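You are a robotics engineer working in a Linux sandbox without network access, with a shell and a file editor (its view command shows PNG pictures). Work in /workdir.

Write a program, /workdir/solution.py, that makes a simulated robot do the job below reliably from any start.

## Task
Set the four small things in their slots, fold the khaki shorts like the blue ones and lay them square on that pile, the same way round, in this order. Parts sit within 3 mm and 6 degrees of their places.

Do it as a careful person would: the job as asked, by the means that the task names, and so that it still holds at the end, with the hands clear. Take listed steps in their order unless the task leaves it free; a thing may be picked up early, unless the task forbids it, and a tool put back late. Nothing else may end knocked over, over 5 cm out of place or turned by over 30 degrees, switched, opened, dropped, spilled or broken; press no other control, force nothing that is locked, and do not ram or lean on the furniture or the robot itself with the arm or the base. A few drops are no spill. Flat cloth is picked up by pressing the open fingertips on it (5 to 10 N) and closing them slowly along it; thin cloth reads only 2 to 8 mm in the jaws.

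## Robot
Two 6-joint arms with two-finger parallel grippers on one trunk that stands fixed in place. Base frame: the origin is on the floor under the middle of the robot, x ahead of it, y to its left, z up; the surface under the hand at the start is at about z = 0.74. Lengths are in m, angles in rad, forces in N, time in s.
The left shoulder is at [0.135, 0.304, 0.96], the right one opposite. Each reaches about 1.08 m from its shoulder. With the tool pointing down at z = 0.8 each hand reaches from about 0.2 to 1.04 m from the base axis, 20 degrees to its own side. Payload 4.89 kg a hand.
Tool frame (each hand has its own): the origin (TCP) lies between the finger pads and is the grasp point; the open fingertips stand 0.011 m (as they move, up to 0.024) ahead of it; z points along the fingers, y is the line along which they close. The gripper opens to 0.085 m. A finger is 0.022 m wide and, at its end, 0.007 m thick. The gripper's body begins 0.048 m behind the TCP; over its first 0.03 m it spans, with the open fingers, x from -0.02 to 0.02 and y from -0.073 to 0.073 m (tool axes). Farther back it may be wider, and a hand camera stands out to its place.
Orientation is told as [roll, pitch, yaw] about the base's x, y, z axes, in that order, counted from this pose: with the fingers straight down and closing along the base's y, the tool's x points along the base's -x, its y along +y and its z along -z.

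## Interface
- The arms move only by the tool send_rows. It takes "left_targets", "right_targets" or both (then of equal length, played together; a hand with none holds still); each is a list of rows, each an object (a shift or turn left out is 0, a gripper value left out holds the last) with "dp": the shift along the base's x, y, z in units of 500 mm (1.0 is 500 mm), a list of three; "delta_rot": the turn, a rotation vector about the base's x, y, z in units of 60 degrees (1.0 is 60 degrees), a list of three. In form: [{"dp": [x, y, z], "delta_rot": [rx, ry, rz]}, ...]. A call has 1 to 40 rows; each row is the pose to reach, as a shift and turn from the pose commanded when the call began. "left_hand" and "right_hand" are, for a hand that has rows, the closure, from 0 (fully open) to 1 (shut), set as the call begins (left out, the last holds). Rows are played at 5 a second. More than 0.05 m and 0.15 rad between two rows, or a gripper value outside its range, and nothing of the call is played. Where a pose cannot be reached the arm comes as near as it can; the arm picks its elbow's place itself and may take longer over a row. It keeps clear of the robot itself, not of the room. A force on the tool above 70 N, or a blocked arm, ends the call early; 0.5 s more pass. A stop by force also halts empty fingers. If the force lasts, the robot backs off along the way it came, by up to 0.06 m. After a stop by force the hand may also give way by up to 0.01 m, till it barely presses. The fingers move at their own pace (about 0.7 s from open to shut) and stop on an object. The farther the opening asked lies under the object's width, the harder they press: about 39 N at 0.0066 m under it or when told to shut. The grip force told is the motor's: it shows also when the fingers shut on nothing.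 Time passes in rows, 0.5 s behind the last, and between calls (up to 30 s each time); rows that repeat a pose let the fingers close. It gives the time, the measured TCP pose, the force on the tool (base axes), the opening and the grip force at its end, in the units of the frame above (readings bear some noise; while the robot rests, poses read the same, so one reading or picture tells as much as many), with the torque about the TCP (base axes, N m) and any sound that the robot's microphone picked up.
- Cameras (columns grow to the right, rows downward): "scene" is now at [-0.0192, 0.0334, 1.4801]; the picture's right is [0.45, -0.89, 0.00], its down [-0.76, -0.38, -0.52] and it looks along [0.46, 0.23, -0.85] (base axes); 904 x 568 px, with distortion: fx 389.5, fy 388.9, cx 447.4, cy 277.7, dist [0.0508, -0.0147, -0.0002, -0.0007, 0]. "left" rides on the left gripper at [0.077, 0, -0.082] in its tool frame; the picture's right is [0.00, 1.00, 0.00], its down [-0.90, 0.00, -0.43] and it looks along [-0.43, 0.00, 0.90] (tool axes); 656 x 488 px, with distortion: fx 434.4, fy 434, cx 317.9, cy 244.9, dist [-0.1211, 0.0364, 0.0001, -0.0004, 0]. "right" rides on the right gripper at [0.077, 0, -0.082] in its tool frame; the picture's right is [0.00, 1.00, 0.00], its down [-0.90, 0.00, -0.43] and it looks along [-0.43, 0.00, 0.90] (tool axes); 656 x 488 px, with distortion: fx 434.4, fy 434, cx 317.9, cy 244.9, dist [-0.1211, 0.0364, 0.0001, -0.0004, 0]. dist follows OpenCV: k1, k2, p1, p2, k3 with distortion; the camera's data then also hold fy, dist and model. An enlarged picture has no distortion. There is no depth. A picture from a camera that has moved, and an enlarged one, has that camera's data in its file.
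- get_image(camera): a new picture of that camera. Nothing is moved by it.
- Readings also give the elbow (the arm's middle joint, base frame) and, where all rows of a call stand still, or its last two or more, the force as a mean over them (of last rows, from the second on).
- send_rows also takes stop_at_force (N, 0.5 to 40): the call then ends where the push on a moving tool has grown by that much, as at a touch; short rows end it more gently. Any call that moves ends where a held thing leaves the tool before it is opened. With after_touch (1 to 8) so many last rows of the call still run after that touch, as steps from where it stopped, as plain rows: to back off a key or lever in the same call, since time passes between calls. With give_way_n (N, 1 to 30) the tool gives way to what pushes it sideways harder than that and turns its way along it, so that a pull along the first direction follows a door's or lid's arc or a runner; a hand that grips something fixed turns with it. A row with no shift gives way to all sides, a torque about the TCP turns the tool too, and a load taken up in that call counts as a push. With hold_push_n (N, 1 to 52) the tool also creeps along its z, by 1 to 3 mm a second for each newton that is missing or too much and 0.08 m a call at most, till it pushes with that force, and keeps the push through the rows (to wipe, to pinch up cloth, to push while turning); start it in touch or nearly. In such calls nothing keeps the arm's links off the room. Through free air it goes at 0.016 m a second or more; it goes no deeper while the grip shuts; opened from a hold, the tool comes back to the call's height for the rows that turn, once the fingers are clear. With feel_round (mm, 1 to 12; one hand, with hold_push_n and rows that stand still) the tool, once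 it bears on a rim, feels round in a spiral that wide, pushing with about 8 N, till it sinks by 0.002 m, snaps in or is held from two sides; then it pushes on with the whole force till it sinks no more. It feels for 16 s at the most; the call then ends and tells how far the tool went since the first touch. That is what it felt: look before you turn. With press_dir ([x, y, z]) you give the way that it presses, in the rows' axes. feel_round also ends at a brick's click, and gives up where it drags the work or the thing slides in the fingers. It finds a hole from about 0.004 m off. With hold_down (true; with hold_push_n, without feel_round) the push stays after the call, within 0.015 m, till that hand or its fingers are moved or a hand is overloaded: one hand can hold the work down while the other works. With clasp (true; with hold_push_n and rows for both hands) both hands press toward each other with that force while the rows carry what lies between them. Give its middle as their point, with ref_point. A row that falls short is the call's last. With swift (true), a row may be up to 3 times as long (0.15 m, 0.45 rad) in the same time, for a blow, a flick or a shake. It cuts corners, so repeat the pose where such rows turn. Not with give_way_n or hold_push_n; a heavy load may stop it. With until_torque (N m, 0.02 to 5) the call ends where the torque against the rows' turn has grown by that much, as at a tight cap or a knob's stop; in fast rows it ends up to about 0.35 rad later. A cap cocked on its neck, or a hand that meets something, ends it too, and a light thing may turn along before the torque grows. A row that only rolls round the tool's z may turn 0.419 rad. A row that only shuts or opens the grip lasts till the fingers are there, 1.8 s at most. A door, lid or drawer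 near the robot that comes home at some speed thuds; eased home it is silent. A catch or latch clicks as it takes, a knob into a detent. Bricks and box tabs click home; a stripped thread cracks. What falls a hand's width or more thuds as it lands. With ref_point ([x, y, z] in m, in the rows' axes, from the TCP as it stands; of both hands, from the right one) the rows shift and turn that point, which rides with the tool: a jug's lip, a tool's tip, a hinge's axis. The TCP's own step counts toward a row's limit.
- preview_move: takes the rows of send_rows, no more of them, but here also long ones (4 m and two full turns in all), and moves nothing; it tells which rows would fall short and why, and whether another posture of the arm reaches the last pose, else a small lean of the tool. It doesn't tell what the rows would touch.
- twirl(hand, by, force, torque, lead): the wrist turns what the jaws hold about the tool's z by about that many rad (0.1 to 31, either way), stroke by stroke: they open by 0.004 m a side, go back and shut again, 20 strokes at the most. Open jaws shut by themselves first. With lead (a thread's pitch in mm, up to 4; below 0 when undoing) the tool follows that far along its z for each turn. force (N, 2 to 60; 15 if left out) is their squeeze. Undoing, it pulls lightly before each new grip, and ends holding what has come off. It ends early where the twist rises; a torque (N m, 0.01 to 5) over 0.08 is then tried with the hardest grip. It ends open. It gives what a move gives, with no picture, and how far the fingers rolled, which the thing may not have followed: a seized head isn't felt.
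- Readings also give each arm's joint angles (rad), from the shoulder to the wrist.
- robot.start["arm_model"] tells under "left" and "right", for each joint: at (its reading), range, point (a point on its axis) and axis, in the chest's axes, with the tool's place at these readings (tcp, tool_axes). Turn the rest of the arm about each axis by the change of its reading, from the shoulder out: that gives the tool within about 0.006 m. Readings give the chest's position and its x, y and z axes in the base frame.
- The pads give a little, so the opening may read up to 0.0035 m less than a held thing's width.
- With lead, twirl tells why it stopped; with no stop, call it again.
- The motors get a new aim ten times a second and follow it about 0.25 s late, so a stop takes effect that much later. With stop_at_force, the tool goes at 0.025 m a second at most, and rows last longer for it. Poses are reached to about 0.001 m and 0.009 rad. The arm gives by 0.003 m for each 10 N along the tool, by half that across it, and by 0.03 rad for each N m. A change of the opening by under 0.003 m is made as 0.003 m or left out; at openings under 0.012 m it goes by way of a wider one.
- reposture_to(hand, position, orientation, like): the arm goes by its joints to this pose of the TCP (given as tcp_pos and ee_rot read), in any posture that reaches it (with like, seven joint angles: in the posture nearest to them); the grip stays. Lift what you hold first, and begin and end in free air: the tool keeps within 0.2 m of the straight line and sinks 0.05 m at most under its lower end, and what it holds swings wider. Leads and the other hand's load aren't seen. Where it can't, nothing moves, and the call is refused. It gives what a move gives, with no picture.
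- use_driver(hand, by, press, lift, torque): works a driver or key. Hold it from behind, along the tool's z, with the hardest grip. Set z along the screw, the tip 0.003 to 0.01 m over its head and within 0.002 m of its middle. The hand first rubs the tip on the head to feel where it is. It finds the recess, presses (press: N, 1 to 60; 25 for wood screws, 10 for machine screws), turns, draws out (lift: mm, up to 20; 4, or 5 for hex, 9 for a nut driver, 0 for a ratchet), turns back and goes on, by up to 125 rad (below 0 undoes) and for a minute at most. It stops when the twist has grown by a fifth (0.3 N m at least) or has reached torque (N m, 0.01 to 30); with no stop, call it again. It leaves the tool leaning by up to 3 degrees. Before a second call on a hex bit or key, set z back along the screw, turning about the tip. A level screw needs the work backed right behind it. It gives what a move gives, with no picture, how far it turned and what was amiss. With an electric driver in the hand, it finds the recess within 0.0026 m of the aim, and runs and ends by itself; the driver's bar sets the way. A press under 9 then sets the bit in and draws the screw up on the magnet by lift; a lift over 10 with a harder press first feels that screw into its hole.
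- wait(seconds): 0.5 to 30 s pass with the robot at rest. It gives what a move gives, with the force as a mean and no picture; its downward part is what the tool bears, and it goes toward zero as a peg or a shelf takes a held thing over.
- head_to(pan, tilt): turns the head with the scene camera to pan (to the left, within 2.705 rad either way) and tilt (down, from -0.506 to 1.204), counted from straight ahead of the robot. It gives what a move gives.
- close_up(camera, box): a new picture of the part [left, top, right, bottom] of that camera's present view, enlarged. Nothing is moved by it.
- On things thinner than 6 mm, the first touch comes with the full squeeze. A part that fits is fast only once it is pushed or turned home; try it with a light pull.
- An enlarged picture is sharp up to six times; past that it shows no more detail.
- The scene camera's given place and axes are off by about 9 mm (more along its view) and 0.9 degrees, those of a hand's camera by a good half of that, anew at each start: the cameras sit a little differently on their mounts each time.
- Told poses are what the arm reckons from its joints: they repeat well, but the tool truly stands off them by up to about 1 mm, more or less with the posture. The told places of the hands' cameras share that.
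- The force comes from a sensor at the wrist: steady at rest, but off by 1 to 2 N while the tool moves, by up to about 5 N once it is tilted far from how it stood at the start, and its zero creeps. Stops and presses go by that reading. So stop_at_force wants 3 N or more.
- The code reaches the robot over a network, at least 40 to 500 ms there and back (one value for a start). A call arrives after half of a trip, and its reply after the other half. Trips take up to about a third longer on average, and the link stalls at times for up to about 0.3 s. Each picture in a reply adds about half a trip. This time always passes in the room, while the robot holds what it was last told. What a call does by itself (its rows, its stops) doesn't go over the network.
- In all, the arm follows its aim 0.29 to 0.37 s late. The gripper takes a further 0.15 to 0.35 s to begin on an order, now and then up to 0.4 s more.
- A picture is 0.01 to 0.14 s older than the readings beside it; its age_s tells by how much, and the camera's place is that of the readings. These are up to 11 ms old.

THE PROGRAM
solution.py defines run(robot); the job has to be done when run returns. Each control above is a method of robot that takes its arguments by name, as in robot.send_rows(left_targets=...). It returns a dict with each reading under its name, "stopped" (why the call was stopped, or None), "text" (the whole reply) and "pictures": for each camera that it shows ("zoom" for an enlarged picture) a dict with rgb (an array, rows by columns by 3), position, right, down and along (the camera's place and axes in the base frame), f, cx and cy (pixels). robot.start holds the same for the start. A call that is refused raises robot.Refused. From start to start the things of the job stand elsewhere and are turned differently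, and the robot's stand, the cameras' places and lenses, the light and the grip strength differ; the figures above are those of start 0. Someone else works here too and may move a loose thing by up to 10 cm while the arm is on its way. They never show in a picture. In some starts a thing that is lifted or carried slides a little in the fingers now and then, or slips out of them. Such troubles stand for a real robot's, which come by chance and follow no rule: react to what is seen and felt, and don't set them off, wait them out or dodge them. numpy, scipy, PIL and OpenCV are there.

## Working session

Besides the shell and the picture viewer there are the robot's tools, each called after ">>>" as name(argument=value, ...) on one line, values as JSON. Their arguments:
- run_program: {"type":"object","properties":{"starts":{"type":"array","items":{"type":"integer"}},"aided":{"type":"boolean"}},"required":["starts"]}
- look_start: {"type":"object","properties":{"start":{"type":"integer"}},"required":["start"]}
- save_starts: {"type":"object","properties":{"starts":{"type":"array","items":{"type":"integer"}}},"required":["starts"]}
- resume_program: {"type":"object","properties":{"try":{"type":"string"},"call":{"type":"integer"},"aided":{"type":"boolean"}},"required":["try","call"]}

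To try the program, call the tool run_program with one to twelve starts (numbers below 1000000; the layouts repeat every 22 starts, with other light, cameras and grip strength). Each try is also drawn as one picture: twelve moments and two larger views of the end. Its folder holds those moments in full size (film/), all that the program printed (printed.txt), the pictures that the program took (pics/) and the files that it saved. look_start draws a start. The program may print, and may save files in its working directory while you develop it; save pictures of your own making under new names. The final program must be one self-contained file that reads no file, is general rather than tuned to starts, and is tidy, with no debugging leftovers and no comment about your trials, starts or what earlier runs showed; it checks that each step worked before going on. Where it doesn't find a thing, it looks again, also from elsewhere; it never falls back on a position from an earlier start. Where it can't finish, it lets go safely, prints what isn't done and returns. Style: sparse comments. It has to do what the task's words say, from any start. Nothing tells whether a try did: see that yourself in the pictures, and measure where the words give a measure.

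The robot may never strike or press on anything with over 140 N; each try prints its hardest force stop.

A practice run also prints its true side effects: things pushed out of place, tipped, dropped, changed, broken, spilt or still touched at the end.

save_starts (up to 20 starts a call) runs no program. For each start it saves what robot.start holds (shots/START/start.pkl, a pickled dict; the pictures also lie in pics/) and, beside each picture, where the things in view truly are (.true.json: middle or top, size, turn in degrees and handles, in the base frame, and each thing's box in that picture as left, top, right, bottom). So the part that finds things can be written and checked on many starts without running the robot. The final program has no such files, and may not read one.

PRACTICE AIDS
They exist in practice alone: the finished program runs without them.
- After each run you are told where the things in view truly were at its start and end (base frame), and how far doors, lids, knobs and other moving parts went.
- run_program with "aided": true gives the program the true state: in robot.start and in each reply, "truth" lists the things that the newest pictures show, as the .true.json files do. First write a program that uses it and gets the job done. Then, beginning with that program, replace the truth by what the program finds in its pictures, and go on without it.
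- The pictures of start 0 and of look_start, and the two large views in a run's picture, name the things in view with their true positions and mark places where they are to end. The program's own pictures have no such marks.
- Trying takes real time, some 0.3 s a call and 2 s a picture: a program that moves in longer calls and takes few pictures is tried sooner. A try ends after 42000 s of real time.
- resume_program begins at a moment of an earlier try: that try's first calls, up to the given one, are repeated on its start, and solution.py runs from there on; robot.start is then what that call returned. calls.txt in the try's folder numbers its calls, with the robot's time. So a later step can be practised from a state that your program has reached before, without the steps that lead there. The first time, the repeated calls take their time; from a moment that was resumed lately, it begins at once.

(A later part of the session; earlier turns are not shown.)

```bash
cd /workdir; wc -l src/*.py; sed -n 1,330p src/f_shorts.py
```

```text
  232 src/a_core.py
   79 src/b_vision.py
  180 src/c_partsee.py
  253 src/d_parts.py
  147 src/e_clothsee.py
  557 src/f_shorts.py
   38 src/m_dev1.py
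   20 src/m_final.py
   57 src/m_ghost.py
    4 src/m_none.py
   10 src/m_parts.py
   27 src/m_prev.py
   24 src/m_tow.py
   19 src/z_dev.py
 1647 total


# ---------------------------------------------------------------- the shorts

# heading of the folded shorts' diagonal toward the corner where the crease meets the centre fold
DIAGONAL = 2.31
# least and greatest distance behind that corner of the point about which they swing when drawn
TRAIL = np.array([0.13, 0.22])
# the waistband's way (ahead of the crease, height, tilt) while the legs are laid down
LEGS = [(0.33, 0.55), (0.05, 0.375), (-0.04, 0.315, -0.15), (-0.11, 0.26, -0.3)]
# seconds after which no new attempt is begun
PATIENCE = 760


def level(h, p, roll=0.0, tilt=1.57):
    """A pose with the fingers pointing forward and inward."""
    return np.array(p, float), aim(-0.7 * SIDE[h], tilt, SIDE[h] * roll)


def beside(h):
    return level(h, [0.52, 0.26 * SIDE[h], 1.08], 0, 1.3)


def tip_at(h, p, R):
    """A pose that puts the shut fingers' tips at a point, leaned as far as the arm needs."""
    return nearest(h, p - 0.024 * leaned(h, p, R)[:, 2], R, 0.812)


def across(v):
    return np.array([-v[1], v[0]])


def tow(start, first, goal, last):
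    """A way, within the left arm's reach, for a corner that draws a sheet behind it like a trailer, and the sheet's headings.

    It has to suit a limp sheet and a stiff one alike, so it turns early and ends nearly straight."""
    def way(p):
        courses, step = np.interp(np.linspace(0, 1, 24), np.linspace(0, 1, 7), p[1:]), p[0] / 24
        headings = [np.full(2, first)]
        for course in courses:
            headings.append(headings[-1] + step * np.sin(course - headings[-1]) / TRAIL)
        return start + step * np.cumsum(np.c_[np.cos(courses), np.sin(courses)], 0), np.array(headings[1:]), courses

    def misfit(p):
        places, headings, courses = way(p)
        hitch, far = courses - headings.mean(1), np.linalg.norm(places - SHOULDER["left"][:2], axis=1)
        return np.r_[200 * (places[-1] - goal), 15 * (headings[-1] - last), np.linspace(0.6, 1.5, 24) * hitch, np.diff(p[1:]), 6 * np.maximum(abs(hitch) - 0.6, 0), 300 * np.maximum(far - 1.08, 0)]
    guess = np.r_[1.05 * np.linalg.norm(goal - start), heading(goal - start) + np.linspace(-0.4, 0.4, 7)]
    places, headings, _ = way(least_squares(misfit, guess, max_nfev=100).x)
    return np.vstack([start, places]), np.r_[first, headings.mean(1)]


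class Shorts:
    """Opens the heap out in the air, halves it on the bench, folds it by laying it down and draws it onto the pile."""

    def __init__(self, bot, kit):
        self.bot, self.kit = bot, kit
        self.middle = kit.world([-0.078, 0], BOARD)[:2]
        self.front = kit.world([kit.edge, 0], 0)[0]
        self.board = np.array([kit.world([x, y], z) for x in (-0.233, 0.077) for y in (-0.12, 0.12) for z in (TABLE, RIM + 0.01)])
        self.top = np.array([np.clip(self.front + 0.07, 0.62, 0.73), 0, 1.64])
        self.pile = self.rolls = self.apart = None
        self.drop = 0.435
        self.last = self.middle + [0, 0.45]
        self.begun = bot.state["clock"] if bot else 0
        self.front_up = True

    # -- looking

    def overhead(self, h, xy, height, swivels=(0, 1.3, -1.3, 2.4, -2.4)):
        b = self.bot
        now = posture(h, *b.pose[h])[2]
        poses = [eye(h, at(xy, TABLE), height, swivel, 0) for swivel in swivels]
        cost = lambda pose: np.arccos(min(1, -(pose[1] @ LENS_AXES[:, 2])[2])) + 0.07 * abs(posture(h, *pose)[2] - now) + (not reaches(h, *pose))
        b.go(h, min(poses, key=cost), grip=0.085, **FAST)
        return b.look(h)

    def off_board(self, xy):
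        return box_distance(xy - self.middle, np.array([0.145, 0.11]))

    def cloth(self, view, low=TABLE + 0.003, high=TABLE + 0.012):
        return Patch(view, biggest(khaki(view, self.board)), low, high)

    def find_pile(self):
        for offset in ((0.05, 0.88), (0.05, 0.5), (0.1, 1.25), (0.4, 0.85), (0.05, 0.1)):
            xy = self.middle + offset
            for _ in range(3):
                view = self.overhead("left", xy, 0.5)
                patch = Patch(view, biggest(blue(view)), TABLE + 0.004, PILE_TOP)
                if patch.area < 0.01:
                    break
                place, error = patch.fit(np.arange(8) * np.pi / 4)
                trace(self.bot, "pile", place, error, patch.area, patch.whole)  # dev
                if error < 0.009 and abs(patch.area - 0.068) < 0.012 and np.linalg.norm(patch.middle - xy) < 0.12:
                    self.pile = np.array([*place[:2], heading(rot2(place[2])[:, 0])])
                    return
                xy = patch.middle
        raise Trouble("the blue pile wasn't found")

    def find(self):
        for xy in [self.last] + [self.middle + offset for offset in ((-0.05, -0.28), (0, 0.45), (0.05, 0.88), (0.1, 0), (0.4, 0.45))]:
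            for _ in range(3):
                patch = self.cloth(self.overhead(V["first"], xy, 0.48), TABLE + 0.003, TABLE + 0.03)
                if patch.area < 0.008:
                    break
                if np.linalg.norm(patch.middle - xy) < 0.1:
                    return patch
                xy = patch.middle
        raise Trouble("the khaki shorts weren't found")

    # -- gripping

    def holds(self, h, least=0.0008):
        return least < self.bot.width(h) < 0.02

    def check(self, *hands):
        if not all(map(self.holds, hands)):
            raise Trouble("the cloth isn't in the fingers")

    def bring(self, *stops, **options):
        """A move of hands that hold the cloth."""
        stopped = self.bot.move(*stops, **options)
        if stopped:
            raise Trouble(stopped)
        self.check(*stops[0].keys() - {"rows"})

    def pinch(self, h, xy, R, width, z=TABLE):
        b = self.bot
        p = at(xy, z) - fingertip(width) * R[:, 2]
        b.go(h, (p + 0.07 * UP, R), (p + 0.03 * UP, R), grip=width, rest=1, **FAST)
        b.go(h, (p - 0.008 * UP, R), stop_at_force=4)
        trace(b, "touch", h); peek(b, h)  # dev
        b.go(h, b.pose[h], grip=0, rows=3, hold_push_n=8, press_dir=[0, 0, -1])
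        trace(b, "pinch", h)  # dev
        self.last = np.array(xy)
        self.check(h)

    def let_go(self, *hands, width=0.04, rise=0.0):
        b = self.bot
        b.move({**{h: b.pose[h] for h in hands}, "rows": 4}, {h: b.shifted(h, rise * UP - 0.07 * b.pose[h][1][:, 2]) for h in hands}, grip={h: width for h in hands}, step=0.03)

    def stroke_off(self, way, *hands, height=0.011):
        """Lets go, and strokes the pinched edge flat with the trailing finger."""
        b, width, stops = self.bot, 0.06, [{}, {}, {}]
        for h in hands:
            p, R = b.pose[h]
            length = next((s for s in np.arange(0, 0.06, 0.005) if self.off_board(p[:2] + (s + 0.035) * way) < 0.025), 0.06)
            end, R = nearest(h, at(p[:2] + length * way, TABLE + 0.06), R)
            tips = np.array([[x, y, fingertip(width)] for x in (-0.011, 0.011) for y in (-width / 2, width / 2)]) @ R.T
            z = TABLE + height - tips[:, 2].min()
            for stop, q in zip(stops, (at(p, z), at(end, z), at(end, z + 0.06))):
                stop[h] = q, R
        b.move({**{h: b.pose[h] for h in hands}, "rows": 4}, {**stops[0], "rows": 2}, {**stops[1], "rows": 5}, stops[2], grip={h: width for h in hands})

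    def hoist(self, h):
        """Takes the cloth straight up, then to the middle, where the other hand can get at it."""
        b = self.bot
        p, R = b.pose[h]
        stops = [{h: nearest(h, at([max(p[0], self.front + 0.08), p[1]], 1.3), R, 0.78), "rows": 7}] if p[2] < 1.2 else []
        self.bring(*stops, {h: level(h, self.top, 1.57), "rows": 14}, **FAST)
        b.go(OTHER[h], beside(OTHER[h]), grip=0.085, **FAST)
        trace(b, "hoisted", h)  # dev

    def withdraw(self, h):
        if np.linalg.norm(self.bot.pose[h][0] - parked(h)[0]) > 0.01:
            self.let_go(h, width=0.085, rise=0.05)
            self.bot.go(h, parked(h), **FAST)

    def regain(self):
        """Returns a hand that has the cloth, with the other one free."""
        holder = next(filter(self.holds, HANDS), None)
        for h in HANDS:
            if h != holder:
                self.withdraw(h)
        return holder or self.pick_up()

    def pick_up(self):
        b, h, patch = self.bot, V["first"], self.find()
        inside = grid(patch.middle, (0.2, 0.2), 0, 0.015)[..., :2].reshape(-1, 2)
        far = np.linalg.norm(inside - SHOULDER[h][:2], axis=1)
        over_board = self.off_board(inside) < 0.04
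        depth = -polygon_distance(inside, patch.ring[::3])
        xy = inside[(np.minimum(depth, 0.06) - 0.1 * np.linalg.norm(inside - patch.middle, axis=1) - np.maximum(far - 0.95, 0) * 0.5 - 0.05 * over_board).argmax()]
        if patch.area > 0.055:
            # still folded, they are best lifted by the leg that shows
            place, error = patch.fit(np.arange(8) * np.pi / 4)
            leg = place[:2] + rot2(place[2]) @ [0.02, -0.11]
            xy = leg if error < 0.01 and self.off_board(leg) > 0.05 and leg[1] > self.middle[1] - 0.3 else xy
        R = pitched(h, at(xy, 0.81), aim(heading(xy - SHOULDER[h][:2])))
        on_pile = self.pile is not None and polygon_distance((xy - self.pile[:2]) @ rot2(self.pile[2]), FOLDED) < 0.03
        trace(b, "found", h, xy, patch.area, patch.middle)  # dev
        if patch.area < 0.055 and not on_pile:
            b.go(h, (at(xy, TABLE + 0.19), R), (at(xy, TABLE + 0.085), R), **FAST)
            b.jaw(h, 0, rest=1)
            trace(b, "grabbed", h)  # dev
        if not self.holds(h):
            self.pinch(h, xy, R, 0.06, RIM + 0.02 if on_pile or self.off_board(xy) < 0.04 else TABLE + 0.008)
        return h

    # -- in the air

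    def silhouette(self, x):
        """The hanging cloth as the head sees it, on an upright plane: a mask indexed by y and z, and its points."""
        view = self.bot.look("scene")
        X = np.stack(np.meshgrid(x, np.arange(-0.4, 0.401, 0.005), np.arange(0.85, 1.5, 0.005), indexing="ij"), -1)[0]
        return biggest(view.sample(X, khaki(view, self.board)), (abs(X[..., 1]) < 0.2) & (X[..., 2] > 1.15)) > 0, X

    def take_tip(self, h):
        """Takes the lowest corner of the cloth that hangs from the other hand."""
        b, axis = self.bot, self.top + [0.015, -0.01 * SIDE[OTHER[h]], 0]
        mask, X = self.silhouette(axis[0])
        if mask.sum() < 100:
            raise Trouble("no cloth hangs from the hand")
        height = max(0.97, X[mask][:, 2].min() + 0.02)
        for attempt, (catch, bite) in enumerate(((0.7, 0.028), (1.2, 0.028), (0.45, 0.022), (1.0, 0.035), (0.7, 0.022))):
            groups = []
            for azimuth in (1.3, 0.45):
                R = aim(-SIDE[h] * azimuth, 1.13)
                b.go(h, (at(axis, height) - R @ (LENS + 0.3 * LENS_AXES[:, 2]), R), grip=0.085, **FAST)
                groups.append([(view, khaki(view, self.board)) for view in [b.look(h) for _ in range(3)]])
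            tip = hanging_tip(groups, axis, height, bite)
            trace(b, "tip", h, tip, height)  # dev
            if tip is None:
                height = max(0.95, height + (-0.08, 0.16)[attempt % 2])
                continue
            for tilt in (1.57, 1.43, 1.3, 1.15):
                R, under = aim(-SIDE[h] * catch, tilt), tip - 0.062 * UP
                way = [{h: (p, R)} for p in (under - 0.11 * R[:, 2], under, tip)]
                wrist = under[2] + 0.242 * np.cos(tilt) - 0.1 * np.sin(tilt)
                if wrist > RIM + 0.098 and "short" not in b.preview(*way):
                    break
            b.move(way[0], way[1], {**way[2], "rows": 3}, **FAST)
            b.jaw(h, 0, rest=1)
            trace(b, "took", h, tilt); peek(b, h)  # dev
            if self.holds(h, 0.0014):
                return
            b.move(way[2], way[1], way[0], grip={h: 0.085}, rows=2, **FAST)
            self.check(OTHER[h])
            height = tip[2]
        raise Trouble("the hanging corner couldn't be caught")

    def wheel(self, upper, lower, sweep, length, middle, ends):
        """Swings the two hands about their middle, the upper one out to its own side."""
        b = self.bot
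        (p, R), (q, Q) = b.pose[upper], b.pose[lower]
        start, stops = np.linalg.norm(p - q), []
        for s in np.arange(1, 15) / 14:
            arm = (start + (length - start) * min(1, 2.5 * s) - 0.03 * np.sin(np.pi * s)) / 2 * np.array([0, SIDE[upper] * np.sin(sweep * s), np.cos(sweep * s)])
            arm += (1 - s) * (p - q - start * UP) / 2
            centre = (1 - s) * (p + q) / 2 + s * middle
            stops.append({upper: (centre + arm, blend(R, ends[upper], s)), lower: (centre - arm, blend(Q, ends[lower], s))})
        self.bring(*stops, **FAST)

    def swap(self, upper):
        """Brings the lower hand to the top; the upper one lets go at the bottom."""
        b, lower = self.bot, OTHER[upper]
        length = min(0.42, 0.9 * np.linalg.norm(b.pose[upper][0] - b.pose[lower][0]))
        middle = self.top - length / 2 * np.array([0, 0.24 * SIDE[lower], 0.97])
        self.wheel(upper, lower, 2.9, length, middle, {upper: level(upper, middle, 0, 0.9)[1], lower: level(lower, middle, 1.57)[1]})
        away = b.shifted(upper, [0, 0.05 * SIDE[upper], 0] - 0.14 * b.pose[upper][1][:, 2])
        b.move({upper: b.pose[upper], "rows": 4}, {upper: away, "rows": 3}, {upper: beside(upper)}, grip={upper: 0.085}, **FAST)
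        trace(b, "swapped", lower)  # dev
        self.check(lower)

    def spread(self, upper):
        """Holds the cloth out between the hands. Returns None if it hangs evenly from both hems, else the hand to keep it."""
        b, lower = self.bot, OTHER[upper]
        length = np.linalg.norm(b.pose[upper][0] - b.pose[lower][0])
        middle = self.top - [0.04, 0, 0.09]
        self.wheel(upper, lower, np.pi / 2, min(0.62, length - 0.025), middle, {h: aim(0, 0.9, 1.57 * SIDE[h]) for h in HANDS})
        mask, X = self.silhouette(middle[0])
        if mask.sum() < 100:
            raise Trouble("no cloth hangs from the hands")
        P = X[mask]
        bottom = P[P[:, 2] < P[:, 2].min() + 0.07]
        side, drop = bottom[:, 1].mean(), middle[2] - bottom[:, 2].mean() + 0.03
        trace(b, "spread", length, np.ptp(bottom[:, 1]), side, drop)  # dev
        if np.ptp(bottom[:, 1]) > 0.27 and abs(side) < 0.075 and drop > 0.36:
            self.drop = np.clip(drop, 0.41, 0.46)
            return None
        return "right" if side > 0 else "left"

    def take_hems(self, holder):
        """Goes from lowest corner to lowest corner till each hand has the outer corner of a hem."""
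        b = self.bot
        self.hoist(holder)
        for attempt in range(6):
            self.take_tip(OTHER[holder])
            if attempt in (0, 3) or np.linalg.norm(b.pose["left"][0] - b.pose["right"][0]) < 0.58:
                self.swap(holder)
                holder = OTHER[holder]
                continue
            holder = self.spread(holder)
            if holder is None:
                return
            other = OTHER[holder]
            b.move({holder: level(holder, self.top + [0, 0.05 * SIDE[holder], 0], 1.57), other: level(other, self.top + [-0.04, 0.25 * SIDE[other], -0.39], 0, 0.9)}, rows=10, **FAST)
            self.let_go(other, width=0.085)
            b.move({holder: level(holder, self.top, 1.57), other: beside(other)}, rows=7, **FAST)
            self.check(holder)
        raise Trouble("the hems weren't found")

    # -- on the bench

    def lay_out(self):
        """Drags the shorts out flat beside the board, the waistband toward the robot and within the right arm's reach."""
        b = self.bot
        x = max(self.front + 0.06, min(0.54, 0.62 - 0.8 * self.middle[1]))
        y = np.clip(np.sqrt(max(0, 0.915 ** 2 - (x - 0.055) ** 2)) - 0.236, self.middle[1] + 0.34, self.middle[1] + 0.41)
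        start, span = max(x - 0.19, self.front + 0.015, 0.325), b.pose["left"][0][1] - b.pose["right"][0][1]

        def both(height):
            lying = self.drop - height
            tilt = np.interp(lying, [0, 0.17], [0.25 * (start > 0.38), 0.88])
            middle = np.array([np.interp(lying, [0, 0.17, 0.24, 0.38], [start, x + 0.225, x + 0.31, x + 0.37]), np.interp(lying, [0.17, 0.33], [y, self.middle[1] + 0.41]), TABLE + height])
            poses = {}
            for h, roll in zip(HANDS, (1.2, -1.57)):
                p = middle + [0, SIDE[h] * (span - np.interp(height, [0.07, 0.2], [0.04, 0])) / 2, 0]
                R = aim(0.5 * tilt, tilt, 0.5 * tilt + roll)
                axes = lambda: leaned(h, p, R) if lying < 0.17 else R
                while posture(h, p, axes())[0] > 0.803 and p[0] > 0.3:
                    p[0] -= 0.008
                poses[h] = p, axes()
            return poses
        self.bring({**both(self.drop + 0.06), "rows": 14}, rest=3, **FAST)
        self.last = np.array([x + 0.07, y])
        b.move(*map(both, np.linspace(self.drop, 0.07, 12)), step=0.04)
        self.let_go(*HANDS, width=0.06, rise=0.08)
        b.go("right", (at([0.45, y - 0.5], 1.05), aim(0.6, 0.6)), **FAST)
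        trace(b, "laid", x, y)  # dev
```

```bash
cd /workdir; sed -n 330,560p src/f_shorts.py; cat src/m_dev1.py src/m_final.py src/z_dev.py
```

```text
        trace(b, "laid", x, y)  # dev

    def halve(self):
        """Lays the waistband's left end on its right one. Returns the doubled band's folded end and open end."""
        b, h = self.bot, "left"
        for _ in range(2):
            patch = self.cloth(self.overhead(h, self.last, 0.48, [-heading(self.last - SHOULDER[h][:2])]), TABLE + 0.002, TABLE + 0.005)
            left, right, error = patch.waistband(0) if patch.area > 0.05 else (None, None, 1)
            trace(b, "waistband", left, right, error, patch.area)  # dev
            if left is not None and right is not None:
                break
            self.last = self.last + [0.08, 0]
        if left is None or right is None or error > 0.014 or not 0.33 < np.linalg.norm(right - left) < 0.4:
            raise Trouble("the waistband doesn't lie flat")
        u = unit(right - left)
        v = across(u)
        self.front_up = patch.front_up((left + right) / 2, v)
        trace(b, "face", self.front_up, patch.dip)  # dev
        if not self.front_up and self.spent() < PATIENCE:
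            # lifted by this leg, they come down the other way up
            leg = (left + right) / 2 + 0.17 * u + 0.24 * v
            self.pinch(h, leg, pitched(h, at(leg, 0.83), aim(heading(v))), 0.06)
            raise Trouble("the shorts lie face down")
        start, end = left + 0.033 * v, right - V["short"] * u + (0.033 + V["back"]) * v
        self.pinch(h, start, aim(heading(v)), 0.044)
        radius = np.linalg.norm(end - start) / 2
        arc = lambda t: at(start + (end - start) * (1 - np.cos(t)) / 2 + 0.51 * radius * np.sin(t) * v, TABLE + 0.029 + 0.6 * radius * np.sin(t) + 0.012 * t / np.pi)
        self.bring(*({h: (arc(t), aim(heading(v)))} for t in np.linspace(0, np.pi, 17)[1:]))
        trace(b, "halved"); peek(b, h)  # dev
        self.stroke_off(u, h, height=V["wipe"])
        middle = (left + right) / 2
        patch = self.cloth(self.overhead(h, middle + 0.1 * v + 0.09 * u, 0.38, [heading(v) - heading(middle - SHOULDER[h][:2])]), TABLE + 0.003, TABLE + 0.008)
        ends = [patch.corner(middle, u, v), patch.corner(right, -u, v)] if patch.area > 0.02 else [None]
        trace(b, "doubled", *ends, middle, right)  # dev
        if any(end is None for end in ends) or not 0.14 < np.linalg.norm(ends[1] - ends[0]) < 0.225:
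            raise Trouble("the waistband isn't folded in half")
        return ends

    def take_pair(self, yaw, grips, width):
        """Pinches two corners from outside; a grip is a place, the way inward (from yaw) and the hand's roll."""
        b = self.bot
        b.go("left", nearest("left", at(grips["left"][0] + rot2(yaw) @ [0, 0.12], 1.0), aim(yaw, 0, grips["left"][2] - grips["left"][1])), **FAST)
        for h in ("right", "left"):
            xy, inward, roll = grips[h]
            self.pinch(h, xy, pitched(h, at(xy, 0.83), aim(yaw + inward, 0.17, roll)), width)
            b.go(h, b.shifted(h, 0.01 * UP))
        self.rolls = {h: roll - inward for h, (_, inward, roll) in grips.items()}
        self.apart = np.linalg.norm((b.pose["left"][0] - b.pose["right"][0])[:2])

    def bar(self, p, yaw, tilt=0.0, sag=0.0):
        """Poses of both hands with an edge between them, the left one at p and the right one lower by the angle sag."""
        frame = spin(yaw) @ turn([sag, 0, 0])
        poses = {h: (p - frame[:, 1] * self.apart * (h == "right"), frame @ aim(0, tilt, self.rolls[h])) for h in HANDS}
        inward = max((nearest(h, q, R)[0] - q for h, (q, R) in poses.items()), key=np.linalg.norm)
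        return {h: (q + inward, leaned(h, q + inward, R)) for h, (q, R) in poses.items()}

    def tauten(self, p, yaw, most):
        b = self.bot
        self.apart = min(self.apart + 0.025, most)
        b.move(self.bar(p, yaw), step=0.002, stop_at_force=4)
        self.apart = np.linalg.norm(b.pose["left"][0] - b.pose["right"][0]) - V["slack"]
        self.check(*HANDS)

    def take_band(self, fold, ends):
        """Lifts the shorts by both ends of the doubled waistband."""
        b = self.bot
        u = unit(ends - fold)
        v = across(u)
        self.take_pair(heading(v), {"left": (fold + 0.018 * u + V["edge"] * v, 0, 1.57), "right": (ends - V["inset"] * u + V["edge"] * v, 0, -1.57)}, 0.048)
        top = np.array([max(self.front + 0.05, min(fold[0] + 0.1, 0.62)), min(fold[1], 0.36), 1.29])
        self.bring(self.bar(at((fold + top[:2]) / 2 + [0.05, 0], 1.05), heading(v) / 2), self.bar(top, 0), step=0.04)
        self.tauten(top, 0, 0.17)
        trace(b, "hanging", self.apart); peek(b, "scene")  # dev

    def laying(self, corner, yaw, x, z, tilt=0.0):
        """The hands' poses over a site. Hanging, the flared legs swing toward the centre fold, which a slant makes up for."""
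        share = np.clip((z - 0.27) / 0.1, 0, 1)
        return self.bar(at(corner + rot2(yaw) @ [x, -0.018 - z * V["skew"] * share], TABLE + z), yaw - V["skew"] * share, tilt, V["sag"] * share)

    def site(self):
        """Where the crease is to meet the centre fold, and the fold's heading: left of the board if both arms get there."""
        yaw = -0.785
        corners = [self.middle + offset for offset in ((0.315, 0.375), (0.33, 0.325), (0.345, 0.28))]
        corners = [corner for corner in corners if np.linalg.norm(corner + rot2(yaw) @ [-0.11, -0.17] - SHOULDER["right"][:2]) < V["site"]]
        if not corners:
            return np.array([max(0.5, self.front + 0.028), self.middle[1] - (0.147 if self.front > 0.47 else 0.16)]), 0.0
        clear = lambda corner: "would meet" not in self.bot.preview(*(self.laying(corner, yaw, *way) for way in LEGS))
        return next(filter(clear, corners), corners[-1]), yaw

    def fold(self):
        """Lays the legs down, then the waist back over them."""
        b = self.bot
        corner, yaw = self.site()
        stop = lambda way: self.laying(corner, yaw, *way)
        self.bring({**stop(LEGS[0]), "rows": 14}, rest=3, **FAST)
        trace(b, "over site", corner - self.middle, yaw); peek(b, "scene")  # dev
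        first = (b.pose["left"][0][:2] - corner) @ rot2(yaw)[:, 0]
        self.bring(*map(stop, [*np.linspace((first, LEGS[0][1]), LEGS[1], 5)[1:], *LEGS[2:]]), step=0.035)
        trace(b, "legs", first); peek(b, "scene")  # dev
        self.last = corner + rot2(yaw) @ [0.136, -0.15]
        self.bring(*map(stop, ((0, 0.255), (0.11, 0.21), (0.195, 0.125), (V["end"], 0.045))), step=0.035)
        self.stroke_off(rot2(yaw)[:, 0], *HANDS, height=V["wipe2"])
        b.go("right", b.shifted("right", [-0.05, -0.1, 0.15]), parked("right"), grip=0.085, **FAST)
        return yaw

    def pack(self, yaw, ground, slack):
        """Outline and place of the folded shorts, if they are smooth and in shape."""
        patch = self.cloth(self.overhead("left", self.last, 0.46), ground + 0.003, ground + 0.013)
        if patch.area < 0.03:
            raise Trouble("the folded shorts weren't seen")
        patch.points = patch.points[patch.points[:, 1] > self.middle[1] - 0.39]
        place, error = patch.fit([yaw])
        out = polygon_distance(patch.local(place), FOLDED)
        trace(self.bot, "pack", place, error, np.ptp(patch.local(place), axis=0) - np.ptp(FOLDED, axis=0), out.max(), out.min(), patch.creased(place, ground + 0.025), patch.whole)  # dev
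        if max(1.4 * out.max(), -0.7 * out.min()) > slack or patch.creased(place, ground + 0.025) > 0.03:
            raise Trouble("the fold came out untidy")
        return patch, place

    def landing(self, yaw):
        y = self.middle[1] + 0.32
        x = min(self.middle[0] + 0.12, SHOULDER["right"][0] + np.sqrt(1.04 ** 2 - (y - SHOULDER["right"][1]) ** 2))
        way = (0.31, 0.36), (0.31, 0.3), (0.25, 0.255), (0.17, 0.195), (0.08, 0.125), (0, 0.055)
        return [self.bar(at([x, y] + rot2(yaw) @ [back, self.apart], TABLE + z), yaw) for back, z in way]

    def ferry(self, patch, place, grip):
        """Carries the folded shorts over the board, hanging from both ends of the crease; the left hand keeps its hold."""
        b, xy = self.bot, patch.local(place)
        y = FOLDED[-1, 1] + 0.04
        end = place[:2] + rot2(place[2]) @ [xy[np.argsort(abs(xy[:, 1] - y) + (xy[:, 0] > 0))[:5], 0].mean() + 0.02, y]
        end[0] = max(end[0], self.front + 0.035)
        yaw = heading(across(end - grip[0]))
        self.take_pair(yaw, {"left": grip, "right": (end, 0, -1.57)}, 0.06)
        start = b.pose["left"][0][:2]
        top = at(start + rot2(yaw) @ [0.14, 0], TABLE + 0.36)
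        self.bring(self.bar(at(start + rot2(yaw) @ [0.05, 0], TABLE + 0.17), yaw), self.bar(top, yaw), step=0.04)
        self.tauten(top, yaw, 0.235)
        trace(b, "pack up", self.apart); peek(b, "scene")  # dev
        yaw = next((yaw for yaw in (-0.85, -0.7) if "would meet" not in b.preview(*self.landing(yaw))), -0.55)
        first, *rest = self.landing(yaw)
        self.bring({**first, "rows": 14}, rest=3, **FAST)
        self.bring(*rest, step=0.035)
        trace(b, "landed", yaw); peek(b, "scene")  # dev
        self.let_go("right", rise=0.04)
        b.go("right", b.shifted("right", [-0.1, -0.2, 0.1]), parked("right"), grip=0.085, **FAST)
        return yaw

    def take_corner(self, patch, place):
        """Gets the folded shorts' thickest corner into the left hand, on the pile's side of the board. Returns their heading."""
        h, yaw = "left", place[2]
        corner, out = place[:2] + rot2(yaw) @ FOLDED[0], rot2(yaw + DIAGONAL)[:, 0]
        xy = corner + (((patch.points - corner) @ out).max() - 0.02) * out
        if place[1] < self.middle[1] - 0.1:
            return self.ferry(patch, place, (xy, DIAGONAL - np.pi, -1.57))
        self.pinch(h, xy, pitched(h, at(xy, 0.83), aim(yaw + DIAGONAL - np.pi, 0.17, -1.57)), 0.06)
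        return yaw

    def draw(self, yaw):
        """Draws the folded shorts onto the pile by that corner, slowly and well lifted, so that the pile stays put."""
        b, h = self.bot, "left"
        start, last = b.pose[h][0] + 0.024 * b.pose[h][1][:, 2], self.pile[2] + DIAGONAL
        goal = self.pile[:2] + rot2(self.pile[2]) @ FOLDED[0] - V["pull"] * rot2(last)[:, 0]
        places, headings = tow(start[:2], yaw + DIAGONAL, goal, last + V["over"])
        heights = np.interp(np.linspace(0, 1, len(places)), [0, 0.15, 0.7, 1], [start[2], PILE_TOP + V["low"], PILE_TOP + V["low"], PILE_TOP + 0.02])
        tilts = 0.6 * np.clip((1.05 - np.linalg.norm(places - SHOULDER[h][:2], axis=1)) / 0.1, 0.15, 1)
        stops = [{h: tip_at(h, at(xy, z), aim(ahead + np.pi, tilt, -1.57)), "rows": V["crawl"] if np.linalg.norm(xy - self.pile[:2]) < 0.24 else 1}
                 for xy, z, ahead, tilt in zip(places, heights, headings, tilts)]
        self.bring(*stops[1:], step=0.04)
        trace(b, "drawn", goal, headings[-1] - last); peek(b, h)  # dev
        self.let_go(h, width=0.035, rise=0.03)
        self.last = self.pile[:2]

    def check_stack(self, slack):
        patch, place = self.pack(self.pile[2], PILE_TOP, slack)
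        xy = patch.local(self.pile)
        over = np.r_[FOLDED.min(0) - xy.min(0), xy.max(0) - FOLDED.max(0)]
        size = np.ptp(patch.local(place), axis=0) - np.ptp(FOLDED, axis=0)
        X = grid(self.pile, (0.28, 0.28), TABLE + 0.015, 0.004)
        showing = (X[patch.view.sample(X, blue(patch.view)) > 0, :2] - self.pile[:2]) @ rot2(self.pile[2])
        stray = (polygon_distance(showing, FOLDED) > 0.02).sum() * 0.004 ** 2
        trace(self.bot, "edges", over, place - self.pile, size, stray)  # dev
        if V["force"].pop() if V["force"] else False: raise Trouble("forced")  # dev
        if abs(np.r_[over, size]).max() > slack or abs(place[2] - self.pile[2]) > 5 * slack or stray > 0.001:
            raise Trouble("the shorts don't lie square on the pile")

    def put_down(self):
        """Sets what the hands hold down on the free part of the bench, and parks them."""
        b = self.bot
        for h in ("right", "left"):
            p, R = b.pose[h]
            if self.holds(h) and not self.holds(OTHER[h]) and p[2] > 0.95:
                self.withdraw(OTHER[h])
                self.last = np.array([max(0.55, self.front + 0.17), self.middle[1] + (0.42 if h == "left" else -0.27)])
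                b.go(h, nearest(h, at(p, max(p[2], 1.5)), R, 0.78), nearest(h, at(self.last, 1.5), aim(0, 0.9, SIDE[h]), 0.78), rows=7, rest=3, **FAST)
                b.go(h, nearest(h, at(self.last, 0.86), aim(0, 0.3, SIDE[h])), rows=12, **FAST)
            self.withdraw(h)

    def spent(self):
        return self.bot.state["clock"] - self.begun

    def attempt(self):
        self.bot.call("head_to", pan=0, tilt=0.35)
        self.take_hems(self.regain())
        self.lay_out()
        self.take_band(*self.halve())
        yaw = self.fold()
        self.find_pile()
        slack = np.interp(self.spent(), [200, PATIENCE], [0.022, 0.026])
        self.draw(self.take_corner(*self.pack(yaw, TABLE, slack + (0.003 if self.spent() < PATIENCE else 0.02))))
        self.check_stack(slack)

    def stack(self):
        """Starts over whenever a check fails, for as long as there is time. Returns what is amiss in the end, if anything."""
        while True:
            try:
                self.attempt()
                amiss = None if self.front_up else "they are folded with their front outward"
                break
            except Trouble as trouble:
                amiss = str(trouble)
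                trace(self.bot, "TROUBLE", amiss)  # dev
                if self.spent() > PATIENCE:
                    break
        self.put_down()
        return amiss


V = dict(short=0.024, back=-0.004, wipe=0.013, wipe2=0.015, inset=0.028, edge=0.021, slack=0.002, site=1.01, sag=0.2, skew=0.22, end=0.24, pull=0.038, low=0.09,
         first="left", over=0.05, crawl=3, force=[])


def job(robot):
    bot = Bot(robot)
    kit, amiss = Kit(bot), "the small things come first"
    try:
        kit.survey()
        kit.seat_all()
    except Trouble as trouble:
        print(f"Stopped: {trouble}.")
    if kit.done == set(PARTS):
        amiss = Shorts(bot, kit).stack()
        kit.verify()
        kit.seat_all()
    for h in HANDS:
        bot.go(h, bot.shifted(h, 0.05 * UP), parked(h), grip=0.085, **FAST)
    for name in sorted(set(PARTS) - kit.done):
        print(f"Not done: the {name} isn't in its slot.")
    if amiss:
        print(f"Not done: the shorts aren't neatly on the pile ({amiss}).")


VARIANTS = {197: dict(first="right"), 155: dict(force=[1]), 165: dict(force=[1])}


def run(robot):
    dev_open(); V.update(VARIANTS.get(dev_start(), {}))
    init, stack = Shorts.__init__, Shorts.stack
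    def timed(self):
        LIMIT[0] = self.begun + 425; trace(self.bot, "done", self.kit.done)
        r = stack(self); LIMIT[0] = 1e9; trace(self.bot, "END", r); return r
    Shorts.stack = timed
    try:
        job(robot)
    except TimeoutError:
        print("cap")
    except Exception:
        LOG[0].write(traceback.format_exc()); print(traceback.format_exc()[-120:])


def run(robot):
    bot = Bot(robot)
    kit, amiss = Kit(bot), "the small things come first"
    try:
        kit.survey()
        kit.seat_all()
    except Trouble as trouble:
        print(f"Stopped: {trouble}.")
    if kit.done == set(PARTS):
        amiss = Shorts(bot, kit).stack()
        kit.verify()
        kit.seat_all()
    for h in HANDS:
        bot.go(h, bot.shifted(h, 0.05 * UP), parked(h), grip=0.085, **FAST)
    for name in sorted(set(PARTS) - kit.done):
        print(f"Not done: the {name} isn't in its slot.")
    if amiss:
        print(f"Not done: the shorts aren't neatly on the pile ({amiss}).")


import json, os, time, traceback
LIMIT = [1e9]; LOG = [None]; T0 = time.time()
def trace(b, *a):
    if LOG[0] is None: return
    if b.state['clock'] > LIMIT[0]: raise TimeoutError
    s = b.state; r = lambda v, n=3: np.round(v, n).tolist()
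    f = lambda v: r(v, 4) if isinstance(v, (np.ndarray, float, np.floating)) else v
    if a[0] == "pic":
        LOG[1].write(json.dumps(dict(t=s["clock"], cam=a[1], mount=b.mount[a[1]].tolist(), truth=s.get("truth"), **{k: s[k] for k in s if k.endswith(("_tcp_pos", "_ee_rot", "_width", "_force"))})) + "\n"); LOG[1].flush(); return
    print(f"[{s['clock']:.1f}|{time.time() - T0:.0f}]", *map(f, a), "| L", r(s["left_tcp_pos"]), r(s["left_force"], 1), s["left_width"], "R", r(s["right_tcp_pos"]), r(s["right_force"], 1), s["right_width"], (s["stopped"] or "")[:90], file=LOG[0], flush=True)
def dev_open():
    LOG[:] = open("log.txt", "w"), open("pics.jsonl", "w")
def dev_start():
    return int(os.getcwd().split("start")[-1])
PEEK = [True]
def peek(b, cam):
    if PEEK[0]: b.look(cam)
```

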